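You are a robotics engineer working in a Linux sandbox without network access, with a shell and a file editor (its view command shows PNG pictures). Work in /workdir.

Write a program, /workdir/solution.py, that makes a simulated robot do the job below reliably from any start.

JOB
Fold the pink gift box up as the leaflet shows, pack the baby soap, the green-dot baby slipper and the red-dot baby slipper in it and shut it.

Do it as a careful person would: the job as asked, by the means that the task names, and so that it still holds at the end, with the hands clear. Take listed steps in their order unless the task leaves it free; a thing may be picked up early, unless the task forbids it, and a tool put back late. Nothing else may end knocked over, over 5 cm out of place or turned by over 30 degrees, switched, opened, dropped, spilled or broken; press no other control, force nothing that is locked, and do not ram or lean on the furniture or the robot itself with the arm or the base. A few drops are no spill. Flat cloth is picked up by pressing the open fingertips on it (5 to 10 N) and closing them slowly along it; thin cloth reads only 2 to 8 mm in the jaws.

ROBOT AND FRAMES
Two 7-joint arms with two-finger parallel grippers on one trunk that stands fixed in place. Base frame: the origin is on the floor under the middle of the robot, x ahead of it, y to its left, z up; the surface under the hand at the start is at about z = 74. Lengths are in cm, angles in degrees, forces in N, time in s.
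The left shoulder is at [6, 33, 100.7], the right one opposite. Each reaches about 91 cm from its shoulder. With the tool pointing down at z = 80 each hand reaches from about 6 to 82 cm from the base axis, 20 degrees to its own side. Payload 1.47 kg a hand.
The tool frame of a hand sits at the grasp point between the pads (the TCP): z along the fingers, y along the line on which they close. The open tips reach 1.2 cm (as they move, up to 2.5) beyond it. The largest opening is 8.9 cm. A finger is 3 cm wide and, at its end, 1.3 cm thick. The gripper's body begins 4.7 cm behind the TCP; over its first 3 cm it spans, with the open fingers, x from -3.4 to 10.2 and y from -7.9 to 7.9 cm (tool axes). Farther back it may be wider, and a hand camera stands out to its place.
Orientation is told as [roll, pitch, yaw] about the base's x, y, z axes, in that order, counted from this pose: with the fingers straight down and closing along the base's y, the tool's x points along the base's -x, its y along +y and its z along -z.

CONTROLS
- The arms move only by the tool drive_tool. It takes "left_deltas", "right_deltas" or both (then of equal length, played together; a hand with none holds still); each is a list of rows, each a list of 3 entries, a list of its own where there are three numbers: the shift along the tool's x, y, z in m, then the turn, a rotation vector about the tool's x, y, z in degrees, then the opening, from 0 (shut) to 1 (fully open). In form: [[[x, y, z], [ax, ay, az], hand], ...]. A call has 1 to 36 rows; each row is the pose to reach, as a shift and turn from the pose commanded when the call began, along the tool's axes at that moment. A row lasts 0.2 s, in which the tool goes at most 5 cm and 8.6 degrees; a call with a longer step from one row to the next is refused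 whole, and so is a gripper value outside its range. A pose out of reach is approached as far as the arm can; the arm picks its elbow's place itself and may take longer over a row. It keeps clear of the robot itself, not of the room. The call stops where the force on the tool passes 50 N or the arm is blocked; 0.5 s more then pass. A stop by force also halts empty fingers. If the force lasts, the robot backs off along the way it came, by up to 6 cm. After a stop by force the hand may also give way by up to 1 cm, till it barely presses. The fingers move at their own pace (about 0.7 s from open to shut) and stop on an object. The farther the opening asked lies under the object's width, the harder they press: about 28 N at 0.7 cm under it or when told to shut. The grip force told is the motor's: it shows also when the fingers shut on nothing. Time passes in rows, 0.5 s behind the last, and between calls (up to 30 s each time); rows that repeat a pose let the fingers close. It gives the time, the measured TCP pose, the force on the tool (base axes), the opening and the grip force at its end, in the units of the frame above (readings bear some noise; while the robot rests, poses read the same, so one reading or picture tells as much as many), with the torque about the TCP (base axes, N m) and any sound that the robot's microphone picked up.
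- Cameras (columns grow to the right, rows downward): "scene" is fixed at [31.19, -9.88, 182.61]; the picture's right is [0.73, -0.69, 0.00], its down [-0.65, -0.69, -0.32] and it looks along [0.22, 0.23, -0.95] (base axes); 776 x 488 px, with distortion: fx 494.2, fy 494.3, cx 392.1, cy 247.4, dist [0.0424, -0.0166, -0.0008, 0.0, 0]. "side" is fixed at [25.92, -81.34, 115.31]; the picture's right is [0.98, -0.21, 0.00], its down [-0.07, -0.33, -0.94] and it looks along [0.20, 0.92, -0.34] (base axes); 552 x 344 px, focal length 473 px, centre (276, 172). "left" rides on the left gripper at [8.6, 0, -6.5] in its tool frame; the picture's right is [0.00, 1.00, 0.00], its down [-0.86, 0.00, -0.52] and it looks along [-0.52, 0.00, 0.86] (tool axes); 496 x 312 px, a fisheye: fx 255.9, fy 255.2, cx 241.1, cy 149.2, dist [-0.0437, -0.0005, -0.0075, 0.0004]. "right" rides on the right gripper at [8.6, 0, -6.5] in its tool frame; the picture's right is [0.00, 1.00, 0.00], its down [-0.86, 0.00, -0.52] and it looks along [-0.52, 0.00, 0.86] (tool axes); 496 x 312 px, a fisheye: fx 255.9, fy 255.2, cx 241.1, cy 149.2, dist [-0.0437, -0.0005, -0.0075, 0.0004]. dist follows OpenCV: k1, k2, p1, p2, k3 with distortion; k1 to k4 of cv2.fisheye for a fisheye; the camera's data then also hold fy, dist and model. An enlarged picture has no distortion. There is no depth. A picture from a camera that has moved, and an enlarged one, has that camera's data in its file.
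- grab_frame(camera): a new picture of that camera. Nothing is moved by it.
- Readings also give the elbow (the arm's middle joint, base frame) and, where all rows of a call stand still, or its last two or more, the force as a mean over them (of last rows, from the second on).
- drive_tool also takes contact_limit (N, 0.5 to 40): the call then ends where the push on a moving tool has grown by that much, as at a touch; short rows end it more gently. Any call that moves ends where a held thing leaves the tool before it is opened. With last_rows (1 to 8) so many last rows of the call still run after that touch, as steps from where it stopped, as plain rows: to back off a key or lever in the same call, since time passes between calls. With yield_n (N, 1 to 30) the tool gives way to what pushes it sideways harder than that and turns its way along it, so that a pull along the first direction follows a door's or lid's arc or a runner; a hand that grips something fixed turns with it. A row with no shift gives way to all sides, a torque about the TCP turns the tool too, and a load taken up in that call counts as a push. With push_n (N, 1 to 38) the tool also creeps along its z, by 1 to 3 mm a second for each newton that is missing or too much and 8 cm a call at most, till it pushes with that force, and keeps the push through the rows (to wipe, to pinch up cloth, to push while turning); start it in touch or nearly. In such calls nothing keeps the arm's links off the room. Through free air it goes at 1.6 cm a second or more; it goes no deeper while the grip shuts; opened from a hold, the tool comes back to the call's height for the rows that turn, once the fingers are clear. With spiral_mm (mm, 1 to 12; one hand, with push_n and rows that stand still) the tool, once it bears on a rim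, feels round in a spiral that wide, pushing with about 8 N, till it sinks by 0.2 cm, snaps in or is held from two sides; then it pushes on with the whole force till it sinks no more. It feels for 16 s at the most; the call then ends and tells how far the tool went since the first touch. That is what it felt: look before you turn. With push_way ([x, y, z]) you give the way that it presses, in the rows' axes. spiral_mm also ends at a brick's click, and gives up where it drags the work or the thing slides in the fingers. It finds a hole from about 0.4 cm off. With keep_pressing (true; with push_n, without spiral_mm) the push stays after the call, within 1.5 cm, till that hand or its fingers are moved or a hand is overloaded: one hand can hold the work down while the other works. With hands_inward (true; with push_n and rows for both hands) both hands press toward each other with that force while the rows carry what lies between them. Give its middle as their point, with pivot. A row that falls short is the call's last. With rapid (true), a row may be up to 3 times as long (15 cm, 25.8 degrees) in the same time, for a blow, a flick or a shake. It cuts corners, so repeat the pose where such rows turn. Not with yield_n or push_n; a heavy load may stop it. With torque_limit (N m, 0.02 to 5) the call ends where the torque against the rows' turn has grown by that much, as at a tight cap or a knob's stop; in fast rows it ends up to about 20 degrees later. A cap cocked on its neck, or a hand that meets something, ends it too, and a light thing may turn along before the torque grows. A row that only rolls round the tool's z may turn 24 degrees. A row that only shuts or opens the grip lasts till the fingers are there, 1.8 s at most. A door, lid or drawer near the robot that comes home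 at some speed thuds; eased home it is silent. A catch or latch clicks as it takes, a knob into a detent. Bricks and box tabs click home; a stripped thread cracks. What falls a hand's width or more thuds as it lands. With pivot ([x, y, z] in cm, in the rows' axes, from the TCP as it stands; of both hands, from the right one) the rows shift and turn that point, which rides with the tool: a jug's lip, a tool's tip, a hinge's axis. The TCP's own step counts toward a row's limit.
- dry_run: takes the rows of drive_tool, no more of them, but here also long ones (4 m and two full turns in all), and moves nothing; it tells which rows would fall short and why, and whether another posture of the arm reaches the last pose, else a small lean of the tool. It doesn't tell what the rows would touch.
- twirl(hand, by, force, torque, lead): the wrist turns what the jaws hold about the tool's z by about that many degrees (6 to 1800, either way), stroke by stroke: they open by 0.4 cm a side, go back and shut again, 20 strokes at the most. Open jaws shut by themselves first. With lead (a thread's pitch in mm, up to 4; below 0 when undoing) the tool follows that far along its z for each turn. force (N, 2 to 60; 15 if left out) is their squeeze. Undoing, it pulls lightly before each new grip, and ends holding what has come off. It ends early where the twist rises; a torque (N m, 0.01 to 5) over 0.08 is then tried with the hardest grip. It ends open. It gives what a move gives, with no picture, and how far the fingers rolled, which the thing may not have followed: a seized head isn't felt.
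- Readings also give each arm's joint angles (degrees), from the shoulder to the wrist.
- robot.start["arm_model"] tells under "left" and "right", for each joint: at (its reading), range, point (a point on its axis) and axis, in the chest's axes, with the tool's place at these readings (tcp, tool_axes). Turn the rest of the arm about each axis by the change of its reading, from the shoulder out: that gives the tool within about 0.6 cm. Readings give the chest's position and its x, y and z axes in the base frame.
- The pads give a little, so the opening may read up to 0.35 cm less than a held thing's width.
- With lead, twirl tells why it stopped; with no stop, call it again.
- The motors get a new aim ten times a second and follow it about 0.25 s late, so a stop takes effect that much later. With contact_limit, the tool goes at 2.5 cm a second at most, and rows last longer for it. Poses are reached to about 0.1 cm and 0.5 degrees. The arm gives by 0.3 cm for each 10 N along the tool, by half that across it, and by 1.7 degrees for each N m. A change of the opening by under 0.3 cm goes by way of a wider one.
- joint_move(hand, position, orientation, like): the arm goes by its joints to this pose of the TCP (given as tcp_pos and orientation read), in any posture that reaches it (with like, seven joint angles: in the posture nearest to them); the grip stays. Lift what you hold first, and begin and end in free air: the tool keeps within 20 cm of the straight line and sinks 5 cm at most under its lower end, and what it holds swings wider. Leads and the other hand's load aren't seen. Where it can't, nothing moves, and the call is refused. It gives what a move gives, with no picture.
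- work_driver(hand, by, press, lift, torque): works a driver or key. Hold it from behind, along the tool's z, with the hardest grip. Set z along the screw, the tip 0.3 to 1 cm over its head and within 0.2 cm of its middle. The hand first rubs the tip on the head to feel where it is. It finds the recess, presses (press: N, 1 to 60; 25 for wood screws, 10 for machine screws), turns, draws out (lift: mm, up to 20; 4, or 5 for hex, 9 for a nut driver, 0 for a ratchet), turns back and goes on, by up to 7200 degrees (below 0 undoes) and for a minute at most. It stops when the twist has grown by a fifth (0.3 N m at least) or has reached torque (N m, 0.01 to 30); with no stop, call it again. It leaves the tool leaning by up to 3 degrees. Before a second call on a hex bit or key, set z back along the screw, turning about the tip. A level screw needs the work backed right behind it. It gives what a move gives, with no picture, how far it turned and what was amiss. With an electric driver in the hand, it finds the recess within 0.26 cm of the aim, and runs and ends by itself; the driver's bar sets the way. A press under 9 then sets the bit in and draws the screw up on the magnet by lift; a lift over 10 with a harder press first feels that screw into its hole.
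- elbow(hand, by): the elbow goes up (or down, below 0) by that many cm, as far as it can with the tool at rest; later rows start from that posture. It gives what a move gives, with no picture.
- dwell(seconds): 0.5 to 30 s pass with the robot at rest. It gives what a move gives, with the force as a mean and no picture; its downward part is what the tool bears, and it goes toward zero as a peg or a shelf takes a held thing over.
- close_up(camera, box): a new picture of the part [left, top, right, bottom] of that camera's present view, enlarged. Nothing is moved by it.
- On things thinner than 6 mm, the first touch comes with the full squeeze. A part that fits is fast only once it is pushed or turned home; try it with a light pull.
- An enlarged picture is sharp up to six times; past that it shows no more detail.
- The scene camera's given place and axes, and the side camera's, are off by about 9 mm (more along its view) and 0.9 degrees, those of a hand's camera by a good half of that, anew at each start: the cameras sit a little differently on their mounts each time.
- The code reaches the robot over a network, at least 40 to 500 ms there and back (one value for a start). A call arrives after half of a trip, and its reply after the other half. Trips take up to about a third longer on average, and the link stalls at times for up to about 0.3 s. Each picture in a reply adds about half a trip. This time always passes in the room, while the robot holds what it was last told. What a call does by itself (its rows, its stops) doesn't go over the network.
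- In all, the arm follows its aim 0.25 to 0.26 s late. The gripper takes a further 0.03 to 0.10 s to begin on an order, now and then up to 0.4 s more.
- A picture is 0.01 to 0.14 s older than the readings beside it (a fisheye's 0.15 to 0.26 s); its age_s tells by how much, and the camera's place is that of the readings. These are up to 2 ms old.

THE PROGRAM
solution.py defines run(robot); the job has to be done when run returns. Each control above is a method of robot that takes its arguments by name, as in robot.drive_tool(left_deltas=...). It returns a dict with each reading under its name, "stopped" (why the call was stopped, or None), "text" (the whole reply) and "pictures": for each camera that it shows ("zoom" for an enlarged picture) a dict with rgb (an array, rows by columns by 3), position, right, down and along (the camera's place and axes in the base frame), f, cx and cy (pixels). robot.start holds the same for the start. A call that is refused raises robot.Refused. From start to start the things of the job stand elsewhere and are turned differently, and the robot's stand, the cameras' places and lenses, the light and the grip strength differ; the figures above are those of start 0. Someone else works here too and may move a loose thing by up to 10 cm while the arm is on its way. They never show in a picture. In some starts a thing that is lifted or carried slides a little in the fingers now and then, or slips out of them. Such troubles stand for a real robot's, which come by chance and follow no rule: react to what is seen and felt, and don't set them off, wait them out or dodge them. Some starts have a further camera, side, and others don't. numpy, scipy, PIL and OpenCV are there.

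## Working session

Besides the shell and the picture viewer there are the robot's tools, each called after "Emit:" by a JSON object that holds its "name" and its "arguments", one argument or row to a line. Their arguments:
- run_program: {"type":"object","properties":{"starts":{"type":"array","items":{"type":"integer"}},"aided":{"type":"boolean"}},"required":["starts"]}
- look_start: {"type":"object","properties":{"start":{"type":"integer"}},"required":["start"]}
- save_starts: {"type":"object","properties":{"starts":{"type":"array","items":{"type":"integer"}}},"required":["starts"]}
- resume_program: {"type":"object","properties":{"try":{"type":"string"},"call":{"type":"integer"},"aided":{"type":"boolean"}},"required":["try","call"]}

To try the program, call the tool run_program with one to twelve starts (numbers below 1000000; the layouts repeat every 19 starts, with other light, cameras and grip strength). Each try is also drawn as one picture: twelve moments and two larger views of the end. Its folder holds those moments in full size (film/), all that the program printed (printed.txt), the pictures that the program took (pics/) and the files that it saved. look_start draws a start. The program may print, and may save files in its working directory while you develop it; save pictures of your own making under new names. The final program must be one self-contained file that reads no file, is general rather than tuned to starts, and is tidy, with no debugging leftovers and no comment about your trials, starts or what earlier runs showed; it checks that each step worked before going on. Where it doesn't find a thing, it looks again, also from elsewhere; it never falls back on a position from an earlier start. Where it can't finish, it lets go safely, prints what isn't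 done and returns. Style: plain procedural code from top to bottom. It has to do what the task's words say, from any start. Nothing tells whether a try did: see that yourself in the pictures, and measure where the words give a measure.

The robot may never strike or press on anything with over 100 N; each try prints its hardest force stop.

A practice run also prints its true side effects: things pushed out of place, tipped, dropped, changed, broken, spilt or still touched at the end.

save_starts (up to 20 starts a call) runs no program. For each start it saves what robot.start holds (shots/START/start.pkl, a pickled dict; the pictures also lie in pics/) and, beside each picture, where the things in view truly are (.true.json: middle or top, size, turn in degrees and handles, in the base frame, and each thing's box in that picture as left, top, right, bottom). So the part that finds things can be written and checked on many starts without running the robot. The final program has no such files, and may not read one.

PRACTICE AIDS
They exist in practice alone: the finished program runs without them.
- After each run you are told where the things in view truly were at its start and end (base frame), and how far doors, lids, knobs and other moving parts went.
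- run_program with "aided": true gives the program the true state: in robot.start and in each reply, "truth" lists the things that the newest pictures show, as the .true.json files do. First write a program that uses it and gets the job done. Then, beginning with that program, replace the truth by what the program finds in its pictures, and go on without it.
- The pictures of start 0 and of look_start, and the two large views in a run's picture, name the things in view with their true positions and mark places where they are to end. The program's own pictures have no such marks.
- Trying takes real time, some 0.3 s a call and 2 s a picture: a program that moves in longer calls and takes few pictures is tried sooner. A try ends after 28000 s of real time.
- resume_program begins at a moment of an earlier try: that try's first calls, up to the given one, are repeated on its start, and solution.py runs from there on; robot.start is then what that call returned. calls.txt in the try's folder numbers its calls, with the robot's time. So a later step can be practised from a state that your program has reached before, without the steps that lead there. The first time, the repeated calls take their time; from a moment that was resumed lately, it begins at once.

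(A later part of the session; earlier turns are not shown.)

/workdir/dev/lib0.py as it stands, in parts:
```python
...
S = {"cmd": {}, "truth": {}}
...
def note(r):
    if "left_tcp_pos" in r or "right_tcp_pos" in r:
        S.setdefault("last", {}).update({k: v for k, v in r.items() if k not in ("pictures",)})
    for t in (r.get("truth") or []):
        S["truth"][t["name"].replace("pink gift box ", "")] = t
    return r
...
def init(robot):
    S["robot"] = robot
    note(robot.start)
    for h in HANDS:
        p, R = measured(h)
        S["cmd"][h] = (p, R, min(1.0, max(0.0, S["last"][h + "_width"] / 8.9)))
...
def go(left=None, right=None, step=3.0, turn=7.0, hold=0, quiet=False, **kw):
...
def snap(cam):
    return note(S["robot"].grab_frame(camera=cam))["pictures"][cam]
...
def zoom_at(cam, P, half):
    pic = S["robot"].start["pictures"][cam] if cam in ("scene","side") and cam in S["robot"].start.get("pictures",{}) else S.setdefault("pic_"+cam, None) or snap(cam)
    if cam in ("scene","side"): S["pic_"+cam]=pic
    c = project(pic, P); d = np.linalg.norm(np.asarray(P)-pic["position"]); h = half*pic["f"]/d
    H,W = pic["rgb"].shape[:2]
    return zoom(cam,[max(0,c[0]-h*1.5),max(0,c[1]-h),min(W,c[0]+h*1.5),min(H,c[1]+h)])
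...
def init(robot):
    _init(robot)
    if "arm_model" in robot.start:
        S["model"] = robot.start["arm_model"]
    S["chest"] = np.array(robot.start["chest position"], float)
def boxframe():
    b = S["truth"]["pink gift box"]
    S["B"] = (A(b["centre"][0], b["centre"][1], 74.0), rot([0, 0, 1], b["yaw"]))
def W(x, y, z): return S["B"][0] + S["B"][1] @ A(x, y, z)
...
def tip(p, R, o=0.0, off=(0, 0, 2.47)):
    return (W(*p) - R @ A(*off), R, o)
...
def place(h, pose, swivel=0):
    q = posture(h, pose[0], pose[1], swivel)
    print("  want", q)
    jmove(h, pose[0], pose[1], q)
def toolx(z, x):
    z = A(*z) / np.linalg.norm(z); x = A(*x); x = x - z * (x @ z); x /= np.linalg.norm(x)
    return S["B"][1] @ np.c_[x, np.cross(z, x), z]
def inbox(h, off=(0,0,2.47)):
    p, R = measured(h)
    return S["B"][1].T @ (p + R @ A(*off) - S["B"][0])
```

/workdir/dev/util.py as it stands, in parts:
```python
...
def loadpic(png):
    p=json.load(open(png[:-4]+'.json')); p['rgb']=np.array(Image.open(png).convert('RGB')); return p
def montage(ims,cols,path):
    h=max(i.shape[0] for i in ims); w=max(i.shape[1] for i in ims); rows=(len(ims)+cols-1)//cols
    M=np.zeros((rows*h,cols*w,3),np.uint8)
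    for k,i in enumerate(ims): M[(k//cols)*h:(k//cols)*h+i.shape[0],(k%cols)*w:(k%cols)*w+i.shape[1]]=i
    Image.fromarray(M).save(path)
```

Emit:
{"name": "run_program", "arguments": {
  "starts": [2],
  "aided": true
}}

```text
start 2: the program ran to its end; ended at 38 s after 28 calls; force stops 0; side effects: gift is still touched; gift right inner is still touched; picture: runs/006_start2/film.png
truly, at the start (base frame, cm): pink gift box middle [53.6, 5.8, 74.1], turned -99.0 degrees; baby soap middle [64.2, 40.0, 75.2], turned -30.0 degrees; pink gift box inside top [54.0, 5.7, 74.3], turned -99.0 degrees; green-dot baby slipper middle [51.3, 41.8, 75.6], turned -12.0 degrees; red-dot baby slipper middle [59.0, -25.1, 75.6], turned -81.0 degrees; pink gift box left inner wall middle [56.9, 26.1, 74.1], turned to 0.0 degrees (shut 90.0, open 0.0); pink gift box right front ear middle [42.5, -5.8, 74.1], turned to -0.0 degrees (shut 90.0, open 0.0); pink gift box left wall top middle [56.4, 22.8, 74.1], turned to 0.0 degrees (shut 90.0, open 0.0); pink gift box right outer wall middle [51.3, -8.0, 74.1], turned to 0.0 degrees (shut 90.0, open 0.0); pink gift box right wall top middle [50.8, -11.3, 74.1], turned to 0.0 degrees (shut 90.0, open 0.0); pink gift box left front ear middle [46.8, 20.3, 74.1], turned to -0.0 degrees (shut 90.0, open 0.0); pink gift box right inner wall middle [50.2, -14.6, 74.1], turned to 0.0 degrees (shut 90.0, open 0.0); pink gift box left outer wall middle [55.8, 19.5, 74.1], turned to 0.0 degrees (shut 90.0, open 0.0); pink gift box front wall middle [44.5, 7.2, 74.1], turned to 0.0 degrees (shut 90.0, open 0.0); pink gift box right back ear middle [60.4, -8.8, 74.1], turned to 0.0 degrees (shut 90.0, open 0.0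); pink gift box left back ear middle [64.7, 17.4, 74.1], turned to 0.0 degrees (shut 90.0, open 0.0)
truly, at the end (base frame, cm): pink gift box middle [53.8, 6.1, 74.1], turned -99.0 degrees; baby soap middle [64.2, 40.0, 75.2], turned -30.0 degrees; pink gift box inside top [54.2, 6.0, 74.3], turned -99.0 degrees; green-dot baby slipper middle [51.3, 41.8, 75.6], turned -12.0 degrees; red-dot baby slipper middle [59.0, -25.1, 75.6], turned -81.0 degrees; pink gift box right inner wall middle [50.5, -14.0, 75.9], turned to 9.5 degrees (shut 90.0, open 0.0); pink gift box right wall top middle [51.0, -11.0, 74.6], turned to 9.9 degrees (shut 90.0, open 0.0); pink gift box front wall middle [44.7, 7.5, 74.2], turned to 0.1 degrees (shut 90.0, open 0.0); pink gift box back wall middle [62.9, 4.6, 74.1], turned to 0.0 degrees (shut 90.0, open 0.0); pink gift box right outer wall middle [51.6, -7.7, 74.3], turned to 3.6 degrees (shut 90.0, open 0.0); pink gift box left outer wall middle [56.0, 19.8, 74.1], turned to 0.0 degrees (shut 90.0, open 0.0); pink gift box left front ear middle [47.0, 20.6, 74.2], turned to 0.0 degrees (shut 90.0, open 0.0); pink gift box left back ear middle [64.9, 17.7, 74.2], turned to 0.0 degrees (shut 90.0, open 0.0); pink gift box left wall top middle [56.6, 23.1, 74.1], turned to 0.0 degrees (shut 90.0, open 0.0); pink gift box right back ear middle [60.6, -8.5, 74.2], turned to 0.0 degrees (shut 90.0, open 0.0); pink gift box right front ear middle [42.7, -5.5, 74.2], turned to 0.0 degrees (shut 90.0, open 0.0)
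truly, parts that move: pink gift box left inner wall turns from 90 (shut) to 0 (open) degrees: 0 at the start, 0 to 0 on the way, 0 at the end; pink gift box right front ear turns from 90 (shut) to 0 (open) degrees: -0 at the start, -0 to -0 on the way, 0 at the end; pink gift box left wall top turns from 90 (shut) to 0 (open) degrees: 0 at the start, 0 to 0 on the way, 0 at the end; pink gift box right outer wall turns from 90 (shut) to 0 (open) degrees: 0 at the start, 0 to 3.9 on the way, 3.6 at the end; pink gift box right wall top turns from 90 (shut) to 0 (open) degrees: 0 at the start, 0 to 9.9 on the way, 9.9 at the end; pink gift box left front ear turns from 90 (shut) to 0 (open) degrees: -0 at the start, -0 to -0 on the way, 0 at the end; pink gift box right inner wall turns from 90 (shut) to 0 (open) degrees: 0 at the start, 0 to 9.5 on the way, 9.5 at the end; pink gift box left outer wall turns from 90 (shut) to 0 (open) degrees: 0 at the start, 0 to 0 on the way, 0 at the end
, as far along as the tool got
edge [25.12 -0.09  0.09]
  t=31.4 right p=[ 49.62 -18.99  76.45] err=[-0.08 -0.18 -0.  ] ang=0.3 F=[-1.2 -3.7  0.1] w=0.0 stop=None
 {'back wall': 0, 'front wall': 0, 'left back ear': 0, 'left front ear': 0, 'left inner wall': 0, 'left outer wall': 0, 'left wall top': 0, 'right back ear': 0, 'right front ear': 0, 'right inner wall': 0, 'right lid wing': 0, 'right outer wall': 0, 'right wall top': 0} [53.6, 5.7, 74.1] -99.0 0
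  t=32.5 right p=[ 49.64 -18.98  76.57] err=[-0.07 -0.22 -0.15] ang=0.2 F=[-1.  -3.8  0.1] w=0.0 stop=None
 {'back wall': 0, 'front wall': 0, 'left back ear': 0, 'left front ear': 0, 'left inner wall': 0, 'left outer wall': 0, 'left wall top': 0, 'right back ear': 0, 'right front ear': 0, 'right inner wall': 0, 'right lid wing': 0, 'right outer wall': 0, 'right wall top': 0} [53.6, 5.7, 74.1] -99.0 0
  t=33.7 right p=[ 49.64 -18.93  76.96] err=[-0.08 -0.22 -0.16] ang=0.2 F=[-1.2 -4.7 -0.1] w=0.0 stop=None
 {'back wall': 0, 'front wall': 0, 'left back ear': 0, 'left front ear': 0, 'left inner wall': 0, 'left outer wall': 0, 'left wall top': 0, 'right back ear': 0, 'right front ear': 0, 'right inner wall': 0, 'right lid wing': 0, 'right outer wall': 2, 'right wall top': 0} [53.7, 5.7, 74.1] -99.0 0
  t=35.0 right p=[ 49.69 -18.84  77.47] err=[-0.05 -0.28 -0.15] ang=0.2 F=[-0.3 -5.5 -0.4] w=0.0 stop=None
 {'back wall': 0, 'front wall': 0, 'left back ear': 0, 'left front ear': 0, 'left inner wall': 0, 'left outer wall': 0, 'left wall top': 0, 'right back ear': 0, 'right front ear': 0, 'right inner wall': 2, 'right lid wing': 0, 'right outer wall': 3, 'right wall top': 2} [53.7, 5.8, 74.1] -99.0 0
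  t=36.4 right p=[ 49.76 -18.67  78.34] err=[-0.02 -0.35 -0.08] ang=0.2 F=[-0.5 -5.   0.7] w=0.0 stop=None
 {'back wall': 0, 'front wall': 0, 'left back ear': 0, 'left front ear': 0, 'left inner wall': 0, 'left outer wall': 0, 'left wall top': 0, 'right back ear': 0, 'right front ear': 0, 'right inner wall': 4, 'right lid wing': 0, 'right outer wall': 4, 'right wall top': 5} [53.7, 5.9, 74.1] -99.0 0
  t=38.0 right p=[ 49.86 -18.11  79.41] err=[-0.01 -0.39 -0.01] ang=0.2 F=[-2.1 -6.8  1.1] w=0.0 stop=None
 {'back wall': 0, 'front wall': 0, 'left back ear': 0, 'left front ear': 0, 'left inner wall': 0, 'left outer wall': 0, 'left wall top': 0, 'right back ear': 0, 'right front ear': 0, 'right inner wall': 10, 'right lid wing': 0, 'right outer wall': 4, 'right wall top': 10} [53.8, 6.1, 74.1] -99.0 0
36.15399384498596
```

```bash
cd /workdir/dev; head -22 ../runs/006_start2/printed.txt | cut -c1-170; python3 -c "
from util import *
fs=[f for f in sorted(glob.glob('../runs/006_start2/pics/*.png')) if '000' not in f]
montage([loadpic(f)['rgb'] for f in fs[:4]+[fs[4],fs[-1]]],2,'../v.png')
"
```

```text
  want [ 11.63 -14.1   -0.   129.51  -0.    64.58 -48.37]
  t=4.9 jmove left err=[0.03 0.06 0.02] q=[8.2, -14.2, 3.0, 129.6, 0.9, 64.4, -49.1] stop=None
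  want [ 24.52   6.74  -0.   108.34   0.    64.94 -35.35]
  t=7.8 jmove right err=[ 0.02 -0.03 -0.02] q=[28.8, 6.9, -4.6, 108.1, 0.9, 65.2, -35.9] stop=None
  t=10.2 left p=[44.99 25.04 98.03] err=[-0.01  0.04  0.03] ang=0.2 F=[ 0.1 -0.7 -0.4] w=0.01 stop=None
  t=10.2 right p=[ 52.02 -12.04  96.99] err=[ 0.02 -0.04 -0.01] ang=0.3 F=[-0.3  0.3 -0.1] w=0.01 stop=None
  t=12.7 right p=[ 52.02 -12.04  96.99] err=[ 0.02 -0.04 -0.01] ang=0.3 F=[-0.2 -0.4  0.7] w=8.84 stop=None
  t=14.9 right p=[ 52.02 -12.04  96.99] err=[ 0.02 -0.04 -0.01] ang=0.3 F=[-0.4  0.2 -0.3] w=0.0 stop=None
  want [ 20.61  16.09   1.11 112.56  21.19  49.58  -0.93]
  t=16.9 jmove left err=[-0.03 -0.05  0.03] q=[20.1, 16.2, 1.8, 112.4, 20.6, 49.8, -0.6] stop=None
  want [ 16.76   3.17   0.   127.62   0.    49.22 115.76]
  t=20.7 jmove right err=[ 0.02 -0.   -0.06] q=[28.9, 3.4, -12.3, 127.5, 1.2, 49.3, 114.9] stop=None
  t=22.1 left p=[54.    8.45 77.25] err=[-0.02 -0.03 -0.02] ang=0.3 F=[-0.8 -0.5  1. ] w=0.01 stop=None
  t=22.1 right p=[ 49.57 -19.97  77.42] err=[ 0.04 -0.09 -0.05] ang=0.2 F=[ 0.6  0.5 -0.2] w=0.0 stop=None
  t=24.4 left p=[54.06  8.29 76.76] err=[ 0.04 -0.19 -0.51] ang=0.4 F=[-2.4  3.   8. ] w=0.01 stop=None
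  t=27.3 right p=[ 49.54 -19.9   76.42] err=[ 0.01 -0.02  0.45] ang=0.2 F=[ 0.  -0.9  0. ] w=0.0 stop=stopped in row 12 (right hand): the force on the tool changed by as 
table [26.01  0.   -0.05]
  t=28.1 right p=[ 49.5  -19.84  76.45] err=[-0.03  0.04 -0.  ] ang=0.3 F=[-0.4 -0.5 -0.7] w=0.0 stop=None
  t=30.4 right p=[ 49.58 -18.98  76.56] err=[-0.42 -2.06  0.11] ang=0.3 F=[ 1.  -1.   0.4] w=0.0 stop=stopped in row 9 (right hand): the force on the tool changed by as m
edge [25.12 -0.09  0.09]
  t=31.4 right p=[ 49.62 -18.99  76.45] err=[-0.08 -0.18 -0.  ] ang=0.3 F=[-1.2 -3.7  0.1] w=0.0 stop=None
 {'back wall': 0, 'front wall': 0, 'left back ear': 0, 'left front ear': 0, 'left inner wall': 0, 'left outer wall': 0, 'left wall top': 0, 'right back ear': 0, 'right fr
```

View /workdir/v.png

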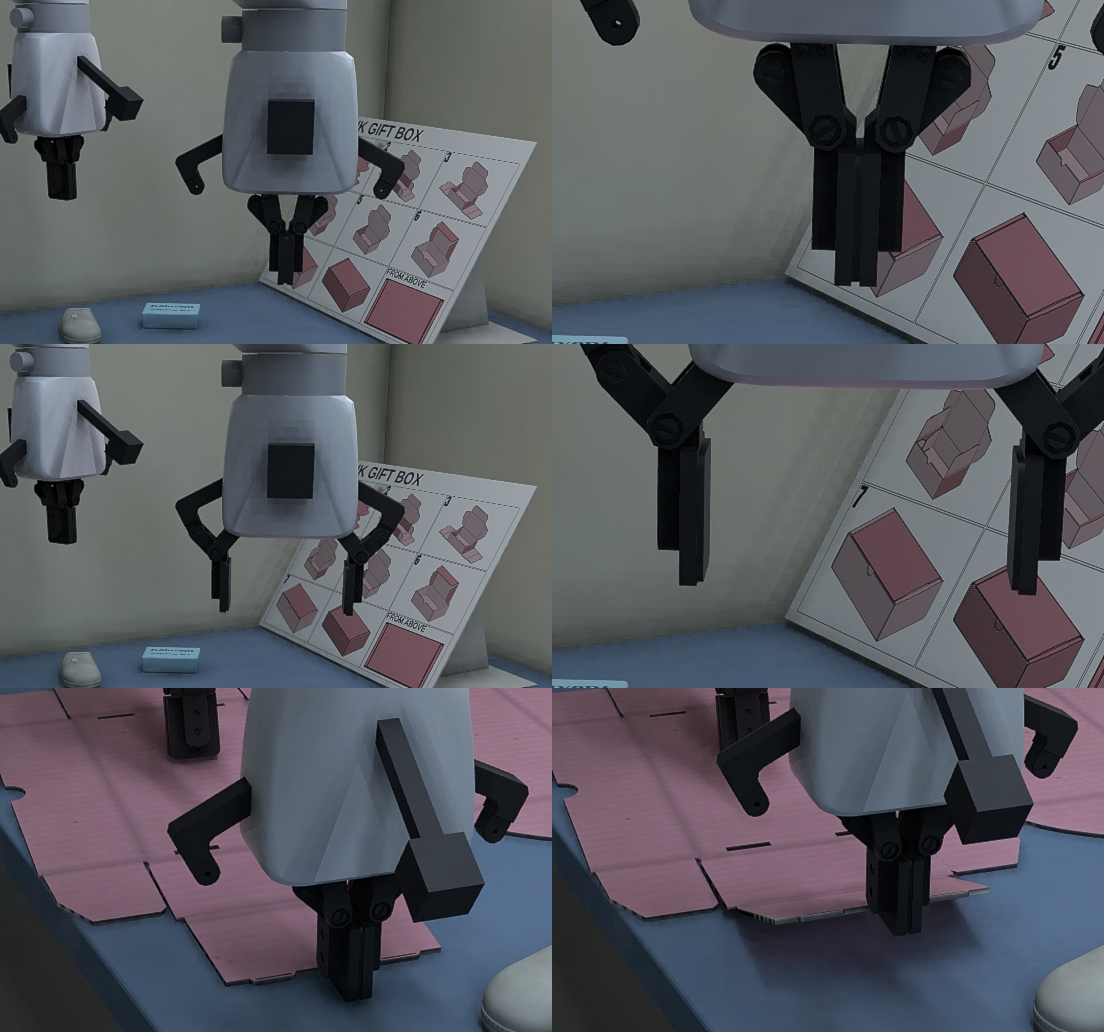

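```bash
cd /workdir/dev; cat >> lib0.py <<'EOF'
def ang(*names):
    return " ".join(f"{n}={S['truth'][n]['now']}" for n in names if n in S["truth"])
def wait(s):
    return note(S["robot"].dwell(seconds=s))
def mforce(h):
    return S["B"][1].T @ np.array(S["last"].get(h + "_mean force"))
EOF
cat > e1.py <<'EOF'
def run(robot):
    t0=time.time()
    init(robot); boxframe()
    RL=toolx((0.35,-0.15,-1),(0,1,0))
    RR=toolx((-0.25,0,-1),(0,1,0))
    RR=toolx((-0.0,0,-1),(0,1,0))
    place('left',tip((-8,3,12),RL)); place('right',tip((7,-16,12),RR))
    go(left=tip((-8,3,0.9),RL), right=tip((7,-16,1),RR),quiet=True)
    r=go(left=tip((-8,3,0.9),RL),hold=8,push_n=10,keep_pressing=True,quiet=True)
    go(right=tip((7,-15,0.05),RR),quiet=True)
    go(right=tip((7,-13,0.05),RR),step=0.15,contact_limit=3,quiet=True)
    print('edge',inbox('right'))
    y=inbox('right')[1]
    L=6.06; h=y+L   # finger centre when the wall stands upright
    def at(a,pre=0.0):
        a=np.radians(a)
        if a<=np.pi/2: return tip((7,h-(L-pre)*np.cos(a),max(0.05,min(L*np.sin(a)-0.0,4.0))),RR)
        return tip((7,h-4.3*np.cos(a),4.3*np.sin(a)),RR)
    go(right=[at(0,0.2)]+[at(a,0.25) for a in range(3,46,3)],quiet=True)
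    zoom_at('side',W(4,-6,3),10); print(45,ang('front wall'))
    for top in (90,110,130,150,165):
        go(right=[at(a) for a in range(50,top+1,5)],quiet=True,hold=3)
        F=mforce('right')
        zoom_at('side',W(4,-6,3),10); print('held',top,ang('front wall'),F)
        if top>90: go(right=at(90),quiet=True)
        go(right=tip((7,-14,4.0),RR),quiet=True)
        snap('side'); print(' free',ang('front wall'))
        wait(5); snap('side'); print(' 5 s',ang('front wall'))
    wait(30); snap('side'); print(' 35 s',ang('front wall'))
    print(time.time()-t0)
EOF
cat lib0.py e1.py > ../solution.py
```

```text
(no output)
```

Emit:
{"name": "run_program", "arguments": {
  "starts": [2],
  "aided": true
}}

```text
start 2: the program ran to its end; ended at 113 s after 44 calls; force stops 0; side effects: gift is still touched; picture: runs/007_start2/film.png
truly, at the start (base frame, cm): pink gift box middle [53.6, 5.8, 74.1], turned -99.0 degrees; baby soap middle [64.2, 40.0, 75.2], turned -30.0 degrees; pink gift box inside top [54.0, 5.7, 74.3], turned -99.0 degrees; green-dot baby slipper middle [51.3, 41.8, 75.6], turned -12.0 degrees; red-dot baby slipper middle [59.0, -25.1, 75.6], turned -81.0 degrees; pink gift box left inner wall middle [56.9, 26.1, 74.1], turned to 0.0 degrees (shut 90.0, open 0.0); pink gift box right front ear middle [42.5, -5.8, 74.1], turned to -0.0 degrees (shut 90.0, open 0.0); pink gift box left wall top middle [56.4, 22.8, 74.1], turned to 0.0 degrees (shut 90.0, open 0.0); pink gift box right outer wall middle [51.3, -8.0, 74.1], turned to 0.0 degrees (shut 90.0, open 0.0); pink gift box right wall top middle [50.8, -11.3, 74.1], turned to 0.0 degrees (shut 90.0, open 0.0); pink gift box left front ear middle [46.8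, 20.3, 74.1], turned to -0.0 degrees (shut 90.0, open 0.0); pink gift box right inner wall middle [50.2, -14.6, 74.1], turned to 0.0 degrees (shut 90.0, open 0.0); pink gift box left outer wall middle [55.8, 19.5, 74.1], turned to 0.0 degrees (shut 90.0, open 0.0); pink gift box front wall middle [44.5, 7.2, 74.1], turned to 0.0 degrees (shut 90.0, open 0.0); pink gift box right back ear middle [60.4, -8.8, 74.1], turned to 0.0 degrees (shut 90.0, open 0.0); pink gift box left back ear middle [64.7, 17.4, 74.1], turned to 0.0 degrees (shut 90.0, open 0.0)
truly, at the end (base frame, cm): pink gift box middle [54.0, 5.5, 74.1], turned -98.0 degrees; baby soap middle [64.2, 40.0, 75.2], turned -30.0 degrees; pink gift box inside top [54.4, 5.4, 74.3], turned -98.0 degrees; green-dot baby slipper middle [51.3, 41.8, 75.6], turned -12.0 degrees; red-dot baby slipper middle [59.0, -25.1, 75.6], turned -81.0 degrees; pink gift box left outer wall middle [55.8, 19.2, 74.2], turned to 0.0 degrees (shut 90.0, open 0.0); pink gift box left back ear middle [64.7, 17.3, 74.2], turned to 0.0 degrees (shut 90.0, open 0.0); pink gift box left wall top middle [56.3, 22.6, 74.2], turned to -0.0 degrees (shut 90.0, open 0.0); pink gift box front wall middle [44.9, 6.7, 74.2], turned to 0.7 degrees (shut 90.0, open 0.0); pink gift box right front ear middle [43.2, -6.4, 74.2], turned to -0.0 degrees (shut 90.0, open 0.0); pink gift box back wall middle [63.1, 4.2, 74.1], turned to 0.0 degrees (shut 90.0, open 0.0); pink gift box left inner wall middle [56.8, 25.9, 74.2], turned to -0.0 degrees (shut 90.0, open 0.0); pink gift box left front ear middle [46.8, 19.8, 74.2], turned to -0.0 degrees (shut 90.0, open 0.0); pink gift box left lid wing middle [73.8, 14.8, 74.1], turned to 0.0 degrees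 (shut 90.0, open 0.0); pink gift box right outer wall middle [52.1, -8.3, 74.2], turned to 0.0 degrees (shut 90.0, open 0.0); pink gift box lid middle [72.0, 3.0, 74.2], turned to -0.0 degrees (shut 90.0, open 0.0)
truly, parts that move: pink gift box left inner wall turns from 90 (shut) to 0 (open) degrees: 0 at the start, 0 to 0 on the way, -0 at the end; pink gift box right front ear turns from 90 (shut) to 0 (open) degrees: -0 at the start, -0 to -0 on the way, -0 at the end; pink gift box left wall top turns from 90 (shut) to 0 (open) degrees: 0 at the start, 0 to 0 on the way, -0 at the end; pink gift box right outer wall turns from 90 (shut) to 0 (open) degrees: 0 at the start, 0 to 0 on the way, 0 at the end; pink gift box right wall top turns from 90 (shut) to 0 (open) degrees: 0 at the start, 0 to 0 on the way, -0 at the end; pink gift box left front ear turns from 90 (shut) to 0 (open) degrees: -0 at the start, -0 to -0 on the way, -0 at the end; pink gift box right inner wall turns from 90 (shut) to 0 (open) degrees: 0 at the start, 0 to 0 on the way, -0 at the end; pink gift box left outer wall turns from 90 (shut) to 0 (open) degrees: 0 at the start, 0 to 0 on the way, 0 at the end
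  want [11.44 26.31  1.43 96.28 20.84 66.08 -7.59]
  t=4.1 jmove left err=[ 0.02  0.09 -0.01] q=[10.8, 26.4, 2.2, 96.2, 20.3, 66.1, -7.4] stop=None
  want [ 48.23   4.27  -0.   126.26   0.    49.47  57.23]
  t=8.9 jmove right err=[-0.   -0.06  0.  ] q=[37.0, 4.2, 11.5, 126.5, -1.5, 49.3, 58.5] stop=None
  t=16.6 right p=[39.25  0.87 76.52] err=[-0.42 -0.05  0.  ] ang=0.3 F=[-0.7  0.4  0.3] w=0.0 stop=stopped in row 13 (right hand): the force on the tool changed by as much as was asked; the commanded pose now lies on the row's line, as far along as the tool got
edge [  7.12 -13.39   0.05]
45 front wall=0.8
held 90 front wall=0.8 [0.06 0.45 0.2 ]
 free front wall=0.8
 5 s front wall=0.8
held 110 front wall=0.8 [ 0.15  0.2  -0.11]
 free front wall=0.8
 5 s front wall=0.8
held 130 front wall=0.8 [ 0.15 -0.18  0.06]
 free front wall=0.8
 5 s front wall=0.7
held 150 front wall=0.7 [ 0.18 -0.23 -0.26]
 free front wall=0.7
 5 s front wall=0.7
held 165 front wall=0.7 [0.21 0.12 0.07]
 free front wall=0.7
 5 s front wall=0.7
 35 s front wall=0.7
96.17928147315979
```

```bash
cd /workdir/dev; cat > e1.py <<'EOF'
def run(robot):
    t0=time.time()
    init(robot); boxframe()
    RL=toolx((0.6,-0.3,-1),(0,1,0))
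    RR=toolx((-0.0,0,-1),(0,-1,0)) if 0 else toolx((0,0,-1),(1,0,0))
    RR=toolx((-0.0,0,-1),(0,1,0))
    RR=toolx((0,0,-1),(1,0,0))
    place('left',tip((1,3,12),RL)); place('right',tip((5,-16,12),RR))
    go(left=tip((1,3,1.2),RL), right=tip((4,-16,1),RR),quiet=True)
    r=go(left=tip((1,3,1.2),RL),hold=10,push_n=12,keep_pressing=True)
    go(right=tip((4,-14.5,0.05),RR),quiet=True)
    go(right=tip((4,-12.5,0.05),RR),step=0.15,contact_limit=3,quiet=True)
    print('edge',inbox('right'))
    y=inbox('right')[1]
    L=6.06; h=y+L   # finger centre when the wall stands upright
    def at(a,pre=0.0,x=7.5):
        a=np.radians(a)
        if a<=np.pi/2: return tip((x,h-(L-pre)*np.cos(a),max(0.05,min(L*np.sin(a)-0.0,4.0))),RR)
        return tip((x,h-4.3*np.cos(a),4.3*np.sin(a)),RR)
    go(right=[at(0,0.2,4)]+[at(a,0.25,4) for a in range(3,46,3)])
    zoom_at('side',W(4,-6,3),10); print(45,ang('front wall'))
    if S['truth']['front wall']['now']<20: return
    for top in (90,110,130,150,165):
        go(right=[at(a) for a in range(50,top+1,5)],quiet=True,hold=3)
        F=mforce('right')
        zoom_at('side',W(4,-6,3),10); print('held',top,ang('front wall'),F)
        if top>90: go(right=at(90),quiet=True)
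        go(right=tip((7.5,-14,3.0),RR),quiet=True)
        snap('side'); print(' free',ang('front wall'))
        wait(3); snap('side'); print(' 3 s',ang('front wall'))
    wait(30); snap('side'); print(' 35 s',ang('front wall'))
    print(time.time()-t0)
EOF
cat lib0.py e1.py > ../solution.py
```

```text
(no output)
```

Emit:
{"name": "run_program", "arguments": {
  "starts": [2],
  "aided": true
}}

```text
start 2: the program ran to its end; ended at 22 s after 8 calls; force stops 0; side effects: gift is still touched; picture: runs/008_start2/film.png
truly, at the start (base frame, cm): pink gift box middle [53.6, 5.8, 74.1], turned -99.0 degrees; baby soap middle [64.2, 40.0, 75.2], turned -30.0 degrees; pink gift box inside top [54.0, 5.7, 74.3], turned -99.0 degrees; green-dot baby slipper middle [51.3, 41.8, 75.6], turned -12.0 degrees; red-dot baby slipper middle [59.0, -25.1, 75.6], turned -81.0 degrees; pink gift box left inner wall middle [56.9, 26.1, 74.1], turned to 0.0 degrees (shut 90.0, open 0.0); pink gift box right front ear middle [42.5, -5.8, 74.1], turned to -0.0 degrees (shut 90.0, open 0.0); pink gift box left wall top middle [56.4, 22.8, 74.1], turned to 0.0 degrees (shut 90.0, open 0.0); pink gift box right outer wall middle [51.3, -8.0, 74.1], turned to 0.0 degrees (shut 90.0, open 0.0); pink gift box right wall top middle [50.8, -11.3, 74.1], turned to 0.0 degrees (shut 90.0, open 0.0); pink gift box left front ear middle [46.8, 20.3, 74.1], turned to -0.0 degrees (shut 90.0, open 0.0); pink gift box right inner wall middle [50.2, -14.6, 74.1], turned to 0.0 degrees (shut 90.0, open 0.0); pink gift box left outer wall middle [55.8, 19.5, 74.1], turned to 0.0 degrees (shut 90.0, open 0.0); pink gift box front wall middle [44.5, 7.2, 74.1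], turned to 0.0 degrees (shut 90.0, open 0.0); pink gift box right back ear middle [60.4, -8.8, 74.1], turned to 0.0 degrees (shut 90.0, open 0.0); pink gift box left back ear middle [64.7, 17.4, 74.1], turned to 0.0 degrees (shut 90.0, open 0.0)
truly, at the end (base frame, cm): pink gift box middle [53.6, 5.5, 74.1], turned -99.0 degrees; baby soap middle [64.2, 40.0, 75.2], turned -30.0 degrees; pink gift box inside top [54.0, 5.4, 74.3], turned -99.0 degrees; green-dot baby slipper middle [51.3, 41.8, 75.6], turned -12.0 degrees; red-dot baby slipper middle [59.0, -25.1, 75.6], turned -81.0 degrees; pink gift box back wall middle [62.7, 4.0, 74.1], turned to 0.0 degrees (shut 90.0, open 0.0); pink gift box front wall middle [44.5, 7.0, 74.1], turned to -0.0 degrees (shut 90.0, open 0.0); pink gift box right front ear middle [42.5, -6.1, 74.2], turned to 0.0 degrees (shut 90.0, open 0.0); pink gift box left outer wall middle [55.8, 19.2, 74.1], turned to 0.0 degrees (shut 90.0, open 0.0); pink gift box left back ear middle [64.7, 17.1, 74.2], turned to 0.0 degrees (shut 90.0, open 0.0); pink gift box right back ear middle [60.4, -9.0, 74.2], turned to 0.0 degrees (shut 90.0, open 0.0); pink gift box right outer wall middle [51.4, -8.2, 74.1], turned to 0.0 degrees (shut 90.0, open 0.0); pink gift box lid middle [71.6, 2.6, 74.2], turned to -0.0 degrees (shut 90.0, open 0.0); pink gift box left wall top middle [56.4, 22.6, 74.2], turned to -0.0 degrees (shut 90.0, open 0.0); pink gift box right wall top middle [50.8, -11.6, 74.2], turned to -0.0 degrees (shut 90.0, open 0.0); pink gift box left front ear middle [46.8, 20.0, 74.2], turned to 0.0 degrees (shut 90.0, open 0.0)
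truly, parts that move: pink gift box left inner wall turns from 90 (shut) to 0 (open) degrees: 0 at the start, 0 to 0 on the way, 0 at the end; pink gift box right front ear turns from 90 (shut) to 0 (open) degrees: -0 at the start, -0 to -0 on the way, 0 at the end; pink gift box left wall top turns from 90 (shut) to 0 (open) degrees: 0 at the start, 0 to 0 on the way, -0 at the end; pink gift box right outer wall turns from 90 (shut) to 0 (open) degrees: 0 at the start, 0 to 0 on the way, 0 at the end; pink gift box right wall top turns from 90 (shut) to 0 (open) degrees: 0 at the start, 0 to 0 on the way, -0 at the end; pink gift box left front ear turns from 90 (shut) to 0 (open) degrees: -0 at the start, -0 to -0 on the way, 0 at the end; pink gift box right inner wall turns from 90 (shut) to 0 (open) degrees: 0 at the start, 0 to 0 on the way, 0 at the end; pink gift box left outer wall turns from 90 (shut) to 0 (open) degrees: 0 at the start, 0 to 0 on the way, 0 at the end
  want [14.61 34.49  2.53 86.66 31.84 73.62 -9.4 ]
  t=4.1 jmove left err=[ 0.   -0.    0.02] q=[13.0, 34.5, 4.8, 86.9, 30.6, 73.0, -9.0] stop=None
  want [ 49.53   7.23   0.   122.53   0.    50.25 148.53]
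  t=10.6 jmove right err=[ 0.04 -0.    0.01] q=[43.3, 7.4, 6.3, 122.4, -1.0, 50.4, 149.4] stop=None
  t=14.9 left p=[57.13  5.24 76.82] err=[-0.08 -0.22 -0.43] ang=0.5 F=[ 0.7  4.5 11.3] w=0.01 stop=None
  t=18.5 right p=[40.03  3.94 76.66] err=[-0.6   0.14  0.14] ang=0.4 F=[1.3 0.2 1.6] w=0.0 stop=stopped in row 11 (right hand): the force on the tool changed by as much as was asked; the commanded pose now lies on the row's line, as far along as the tool got
edge [  3.96 -13.1    0.19]
  t=22.2 right p=[41.88  3.63 80.36] err=[-0.08  0.04 -0.11] ang=0.3 F=[-0.9 -0.4  0.9] w=0.0 stop=None
45 front wall=-0.0
```

```bash
cd /workdir/dev; python3 - <<'EOF'
s=open('e1.py').read()
s=s.replace("""    RR=toolx((0,0,-1),(1,0,0))
    place""","""    RR=toolx((0,0.1,-1),(0,1,0))
    RR=toolx((0,-0.1,-1),(0,1,0))
    place""")
s=s.replace("""    go(right=tip((4,-14.5,0.05),RR),quiet=True)
    go(right=tip((4,-12.5,0.05),RR),step=0.15,contact_limit=3,quiet=True)
    print('edge',inbox('right'))
    y=inbox('right')[1]
""","""    RR=toolx((0,0,-1),(0,1,0))
    go(right=tip((4,-14.5,-0.1),RR),hold=2); print(inbox('right'),mforce('right'))
    for y in (-14.1,-13.9,-13.7,-13.5,-13.3):
        go(right=tip((4,y,-0.1),RR),hold=2,quiet=True); print(y,inbox('right'),mforce('right'),mforce('left'))
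    y=-13.5
""").replace("tip((1,3,1.2),RL)","tip((2,3,1.2),RL)")
s=s.replace("""    go(right=[at(0,0.2,4)]+[at(a,0.25,4) for a in range(3,46,3)])
""","""    for a in (3,6,9,12,20,30):
        go(right=at(a,0.25,4),step=0.3,hold=2,quiet=True); print(a,inbox('right'),mforce('right'),mforce('left'))
    go(right=[at(a,0.25,4) for a in range(33,46,3)])
""")
open('e1.py','w').write(s)
EOF
cat lib0.py e1.py > ../solution.py
```

```text
(no output)
```

Emit:
{"name": "run_program", "arguments": {
  "starts": [2],
  "aided": true
}}

```text
start 2: the program ran to its end; ended at 30 s after 18 calls; force stops 0; side effects: gift is still touched; gift front is still touched; picture: runs/009_start2/film.png
truly, at the start (base frame, cm): pink gift box middle [53.6, 5.8, 74.1], turned -99.0 degrees; baby soap middle [64.2, 40.0, 75.2], turned -30.0 degrees; pink gift box inside top [54.0, 5.7, 74.3], turned -99.0 degrees; green-dot baby slipper middle [51.3, 41.8, 75.6], turned -12.0 degrees; red-dot baby slipper middle [59.0, -25.1, 75.6], turned -81.0 degrees; pink gift box left inner wall middle [56.9, 26.1, 74.1], turned to 0.0 degrees (shut 90.0, open 0.0); pink gift box right front ear middle [42.5, -5.8, 74.1], turned to -0.0 degrees (shut 90.0, open 0.0); pink gift box left wall top middle [56.4, 22.8, 74.1], turned to 0.0 degrees (shut 90.0, open 0.0); pink gift box right outer wall middle [51.3, -8.0, 74.1], turned to 0.0 degrees (shut 90.0, open 0.0); pink gift box right wall top middle [50.8, -11.3, 74.1], turned to 0.0 degrees (shut 90.0, open 0.0); pink gift box left front ear middle [46.8, 20.3, 74.1], turned to -0.0 degrees (shut 90.0, open 0.0); pink gift box right inner wall middle [50.2, -14.6, 74.1], turned to 0.0 degrees (shut 90.0, open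 0.0); pink gift box left outer wall middle [55.8, 19.5, 74.1], turned to 0.0 degrees (shut 90.0, open 0.0); pink gift box front wall middle [44.5, 7.2, 74.1], turned to 0.0 degrees (shut 90.0, open 0.0); pink gift box right back ear middle [60.4, -8.8, 74.1], turned to 0.0 degrees (shut 90.0, open 0.0); pink gift box left back ear middle [64.7, 17.4, 74.1], turned to 0.0 degrees (shut 90.0, open 0.0)
truly, at the end (base frame, cm): pink gift box middle [54.4, 5.3, 74.9], turned -99.0 degrees; baby soap middle [64.2, 40.0, 75.2], turned -30.0 degrees; pink gift box inside top [54.8, 5.3, 75.0], turned -99.0 degrees; green-dot baby slipper middle [51.3, 41.8, 75.6], turned -12.0 degrees; red-dot baby slipper middle [59.0, -25.1, 75.6], turned -81.0 degrees; pink gift box back wall middle [63.4, 3.9, 74.1], turned to 7.1 degrees (shut 90.0, open 0.0); pink gift box front wall middle [45.5, 6.7, 76.7], turned to 12.2 degrees (shut 90.0, open 0.0); pink gift box right front ear middle [43.5, -6.3, 76.6], turned to -0.0 degrees (shut 90.0, open 0.0); pink gift box right outer wall middle [52.2, -8.4, 75.0], turned to 1.1 degrees (shut 90.0, open 0.0); pink gift box right back ear middle [61.2, -9.2, 74.2], turned to 0.0 degrees (shut 90.0, open 0.0); pink gift box left outer wall middle [56.6, 19.0, 75.0], turned to 1.2 degrees (shut 90.0, open 0.0); pink gift box lid middle [72.3, 2.4, 74.2], turned to 0.0 degrees (shut 90.0, open 0.0); pink gift box left back ear middle [65.4, 17.0, 74.2], turned to 0.1 degrees (shut 90.0, open 0.0); pink gift box right wall top middle [51.6, -11.7, 75.0], turned to -0.0 degrees (shut 90.0, open 0.0); pink gift box left front ear middle [47.7, 19.8, 76.6], turned to -0.0 degrees (shut 90.0, open 0.0); pink gift box left wall top middle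 [57.1, 22.4, 75.0], turned to -0.0 degrees (shut 90.0, open 0.0)
truly, parts that move: pink gift box left inner wall turns from 90 (shut) to 0 (open) degrees: 0 at the start, 0 to 0 on the way, 0 at the end; pink gift box right front ear turns from 90 (shut) to 0 (open) degrees: -0 at the start, -0 to -0 on the way, -0 at the end; pink gift box left wall top turns from 90 (shut) to 0 (open) degrees: 0 at the start, 0 to 0 on the way, -0 at the end; pink gift box right outer wall turns from 90 (shut) to 0 (open) degrees: 0 at the start, 0 to 1.1 on the way, 1.1 at the end; pink gift box right wall top turns from 90 (shut) to 0 (open) degrees: 0 at the start, 0 to 0 on the way, -0 at the end; pink gift box left front ear turns from 90 (shut) to 0 (open) degrees: -0 at the start, -0 to -0 on the way, -0 at the end; pink gift box right inner wall turns from 90 (shut) to 0 (open) degrees: 0 at the start, 0 to 0 on the way, 0 at the end; pink gift box left outer wall turns from 90 (shut) to 0 (open) degrees: 0 at the start, 0 to 1.2 on the way, 1.2 at the end
  want [14.61 34.49  2.53 86.66 31.84 73.62 -9.4 ]
  t=4.2 jmove left err=[-0.02 -0.01 -0.  ] q=[12.9, 34.6, 4.8, 86.7, 30.6, 73.2, -8.8] stop=None
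  want [ 47.2    9.54   0.17 118.94   5.78  54.84  52.9 ]
  t=8.9 jmove right err=[ 0.02 -0.05 -0.04] q=[48.8, 9.6, -1.6, 118.9, 6.3, 54.9, 52.5] stop=None
  t=13.0 left p=[56.99  4.22 76.84] err=[-0.06 -0.25 -0.41] ang=0.7 F=[ 1.3  3.  10.6] w=0.01 stop=None
  t=14.2 right p=[38.71  4.09 76.44] err=[ 0.06 -0.03  0.07] ang=0.3 F=[-0.6  0.3  2.7] w=0.0 stop=None
[  4.01 -14.43  -0.03] [-0.38 -0.4   2.79]
-14.1 [  4.03 -14.1   -0.04] [-0.15  0.07  0.33] [-3.64 -0.28 12.09]
-13.9 [  3.95 -13.93  -0.03] [ 0.04 -0.89  1.91] [-3.73 -0.32 12.14]
-13.7 [  4.05 -13.77  -0.03] [-0.38 -1.29  2.92] [-3.53 -0.4  11.87]
-13.5 [  4.04 -13.66  -0.03] [ 0.79 -3.74  4.03] [-3.23  0.08 11.93]
-13.3 [  4.04 -13.66  -0.03] [ 1.22 -5.96  4.91] [-3.26 -0.04 12.05]
3 [  4.18 -13.55   0.06] [ 0.65 -4.32 -0.57] [-2.55  0.58 11.58]
6 [  4.18 -13.53   0.38] [ 0.04 -2.39 -1.11] [-2.99  0.79 11.81]
9 [  4.22 -13.5    0.63] [ 1.32 -4.13 -1.61] [-3.12  1.08 11.3 ]
12 [  4.17 -13.46   0.97] [ 0.88 -3.65 -1.48] [-2.59  0.87 12.03]
  t=26.9 right p=[39.82  3.82 78.21] err=[-0.41 -0.05 -0.33] ang=0.7 F=[-6.4 -0.6 -0.9] w=0.0 stop=None
20 [  4.13 -13.33   1.74] [ 1.74 -6.44 -1.48] [-2.71  2.51 11.93]
  t=28.7 right p=[40.03  3.74 79.13] err=[-0.63 -0.06 -0.37] ang=0.9 F=[-9.3  0.1 -1. ] w=0.0 stop=None
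30 [  4.18 -13.12   2.66] [ 1.75 -8.59 -0.53] [-1.89  4.07 11.76]
  t=30.3 right p=[40.66  3.77 80.15] err=[-0.91  0.11 -0.32] ang=1.2 F=[-13.    0.6   0.3] w=0.0 stop=None
45 front wall=12.2
```

```bash
cd /workdir/dev; cat > e1.py <<'EOF'
def run(robot):
    t0=time.time()
    init(robot); boxframe()
    RL=toolx((0.8,-0.3,-1),(0,1,0))
    RR=toolx((-0.0,0,-1),(0,1,0))
    RT=toolx((-0.5,0,-1),(0,1,0))
    H=(1,-1.5,1.3)
    place('left',tip((1,-1.5,12),RL)); place('right',tip((4,-16,12),RR))
    go(left=tip(H,RL), right=tip((4,-16,1),RR),quiet=True)
    r=go(left=tip(H,RL),hold=10,push_n=18,keep_pressing=True)
    go(right=[tip((4,-14.5,-0.1),RR),tip((4,-13.4,-0.1),RR)],step=0.5,hold=2); print(inbox('right'),mforce('right'))
    y=-13.7
    L=6.06; h=y+L   # finger centre when the wall stands upright
    def at(a,pre=0.0,x=8):
        a=np.radians(a)
        if a<=np.pi/2: return tip((x,h-(L-pre)*np.cos(a),max(0.05,min(L*np.sin(a)-0.0,4.0))),RR if x<5 else RT)
        return tip((x,h-4.3*np.cos(a),4.3*np.sin(a)),RT)
    for a in (6,12,20,30,40):
        go(right=at(a,0.3,4),step=0.3,hold=2,quiet=True); print(a,inbox('right'),mforce('right'),mforce('left'))
    zoom_at('side',W(4,-6,3),10); print(40,ang('front wall'))
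    if S['truth']['front wall']['now']<20: return
    go(right=[at(a,0.1,4) for a in (45,50,55,60,65)],quiet=True)
    go(left=tip((1,-1.5,3),RL),right=at(65),quiet=True)
    go(left=tip((-6,2,1.3),RL),quiet=True)
    r=go(left=tip((-6,2,1.3),RL),hold=10,push_n=18,keep_pressing=True)
    for top in (70,90,110,130,150,165):
        go(right=[at(a) for a in range(50,top+1,5)],quiet=True,hold=3)
        F=mforce('right')
        zoom_at('side',W(4,-6,3),10); print('held',top,ang('front wall'),F)
        if top>90: go(right=at(90),quiet=True)
        go(right=tip((8,-14,1.0),RT),quiet=True)
        snap('side'); print(' free',ang('front wall'))
        wait(3); snap('side'); print(' 3 s',ang('front wall'))
    wait(30); snap('side'); print(' 35 s',ang('front wall'))
    print(time.time()-t0)
EOF
cat lib0.py e1.py > ../solution.py
```

```text
(no output)
```

Emit:
{"name": "run_program", "arguments": {
  "starts": [2],
  "aided": true
}}

```text
start 2: the program ran to its end; ended at 24 s after 11 calls; force stops 0; side effects: gift is still touched; picture: runs/010_start2/film.png
truly, at the start (base frame, cm): pink gift box middle [53.6, 5.8, 74.1], turned -99.0 degrees; baby soap middle [64.2, 40.0, 75.2], turned -30.0 degrees; pink gift box inside top [54.0, 5.7, 74.3], turned -99.0 degrees; green-dot baby slipper middle [51.3, 41.8, 75.6], turned -12.0 degrees; red-dot baby slipper middle [59.0, -25.1, 75.6], turned -81.0 degrees; pink gift box left inner wall middle [56.9, 26.1, 74.1], turned to 0.0 degrees (shut 90.0, open 0.0); pink gift box right front ear middle [42.5, -5.8, 74.1], turned to -0.0 degrees (shut 90.0, open 0.0); pink gift box left wall top middle [56.4, 22.8, 74.1], turned to 0.0 degrees (shut 90.0, open 0.0); pink gift box right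 outer wall middle [51.3, -8.0, 74.1], turned to 0.0 degrees (shut 90.0, open 0.0); pink gift box right wall top middle [50.8, -11.3, 74.1], turned to 0.0 degrees (shut 90.0, open 0.0); pink gift box left front ear middle [46.8, 20.3, 74.1], turned to -0.0 degrees (shut 90.0, open 0.0); pink gift box right inner wall middle [50.2, -14.6, 74.1], turned to 0.0 degrees (shut 90.0, open 0.0); pink gift box left outer wall middle [55.8, 19.5, 74.1], turned to 0.0 degrees (shut 90.0, open 0.0); pink gift box front wall middle [44.5, 7.2, 74.1], turned to 0.0 degrees (shut 90.0, open 0.0); pink gift box right back ear middle [60.4, -8.8, 74.1], turned to 0.0 degrees (shut 90.0, open 0.0); pink gift box left back ear middle [64.7, 17.4, 74.1], turned to 0.0 degrees (shut 90.0, open 0.0)
truly, at the end (base frame, cm): pink gift box middle [53.7, 5.2, 74.1], turned -99.0 degrees; baby soap middle [64.2, 40.0, 75.2], turned -30.0 degrees; pink gift box inside top [54.0, 5.1, 74.3], turned -99.0 degrees; green-dot baby slipper middle [51.3, 41.8, 75.6], turned -12.0 degrees; red-dot baby slipper middle [59.0, -25.1, 75.6], turned -81.0 degrees; pink gift box front wall middle [44.6, 6.6, 74.2], turned to 0.7 degrees (shut 90.0, open 0.0); pink gift box back wall middle [62.8, 3.7, 74.1], turned to 0.0 degrees (shut 90.0, open 0.0); pink gift box right front ear middle [42.6, -6.5, 74.2], turned to 0.0 degrees (shut 90.0, open 0.0); pink gift box left outer wall middle [55.8, 18.9, 74.1], turned to 0.0 degrees (shut 90.0, open 0.0); pink gift box right outer wall middle [51.5, -8.5, 74.1], turned to 0.0 degrees (shut 90.0, open 0.0); pink gift box left front ear middle [46.8, 19.7, 74.2], turned to 0.0 degrees (shut 90.0, open 0.0); pink gift box left back ear middle [64.7, 16.8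, 74.2], turned to 0.0 degrees (shut 90.0, open 0.0); pink gift box left wall top middle [56.4, 22.3, 74.2], turned to -0.0 degrees (shut 90.0, open 0.0); pink gift box right back ear middle [60.5, -9.3, 74.2], turned to 0.0 degrees (shut 90.0, open 0.0); pink gift box right wall top middle [51.0, -11.9, 74.2], turned to -0.0 degrees (shut 90.0, open 0.0); pink gift box lid middle [71.7, 2.3, 74.2], turned to -0.0 degrees (shut 90.0, open 0.0)
truly, parts that move: pink gift box left inner wall turns from 90 (shut) to 0 (open) degrees: 0 at the start, 0 to 0 on the way, 0 at the end; pink gift box right front ear turns from 90 (shut) to 0 (open) degrees: -0 at the start, -0 to -0 on the way, 0 at the end; pink gift box left wall top turns from 90 (shut) to 0 (open) degrees: 0 at the start, 0 to 0 on the way, -0 at the end; pink gift box right outer wall turns from 90 (shut) to 0 (open) degrees: 0 at the start, 0 to 0 on the way, 0 at the end; pink gift box right wall top turns from 90 (shut) to 0 (open) degrees: 0 at the start, 0 to 0 on the way, -0 at the end; pink gift box left front ear turns from 90 (shut) to 0 (open) degrees: -0 at the start, -0 to -0 on the way, 0 at the end; pink gift box right inner wall turns from 90 (shut) to 0 (open) degrees: 0 at the start, 0 to 0 on the way, 0 at the end; pink gift box left outer wall turns from 90 (shut) to 0 (open) degrees: 0 at the start, 0 to 0 on the way, 0 at the end
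  want [ 12.74  26.07   2.41 102.31  40.98  69.5  -19.7 ]
  t=4.5 jmove left err=[-0.    0.02  0.02] q=[10.9, 26.2, 4.5, 102.2, 40.0, 69.3, -18.9] stop=None
  want [ 50.14   8.72  -0.   120.61   0.    50.69  59.14]
  t=9.2 jmove right err=[ 0.06  0.01 -0.02] q=[49.2, 8.9, 0.8, 120.5, 0.2, 50.7, 58.7] stop=None
  t=13.5 left p=[52.67  5.89 76.66] err=[-0.08 -0.55 -0.52] ang=1.0 F=[-0.6  7.3 18.7] w=0.0 stop=None
  t=15.9 right p=[39.51  3.99 76.43] err=[-0.23  0.04  0.06] ang=0.4 F=[-4.9  0.8  3.7] w=0.0 stop=None
[  4.   -13.65  -0.04] [ 0.63 -4.55  3.52]
6 [  4.12 -13.57   0.47] [-0.13 -2.94 -1.16] [-5.73 -0.28 17.74]
12 [  3.92 -13.26   1.21] [-0.01 -0.22  0.03] [-5.59 -0.37 17.52]
20 [  3.98 -13.04   2.09] [-0.03 -0.16 -0.36] [-5.7   0.12 17.71]
30 [  4.04 -12.72   3.01] [ 0.24 -0.11 -0.23] [-5.43 -0.05 17.81]
40 [  4.02 -12.     3.91] [0.05 0.29 0.15] [-5.42 -0.3  17.64]
40 front wall=0.7
```

```bash
cd /workdir/dev; sed -i 's/tip((4,-13.4,-0.1),RR)/tip((4,-13.1,-0.1),RR)/; s/at(a,0.3,4)/at(a,0.6,4)/; s/for a in (6,12,20,30,40)/for a in (3,6,9,12,16,20,25,30,35,40)/; s/at(a,0.1,4) for a/at(a,0.3,4) for a/' e1.py; cat lib0.py e1.py > ../solution.py
```

```text
(no output)
```

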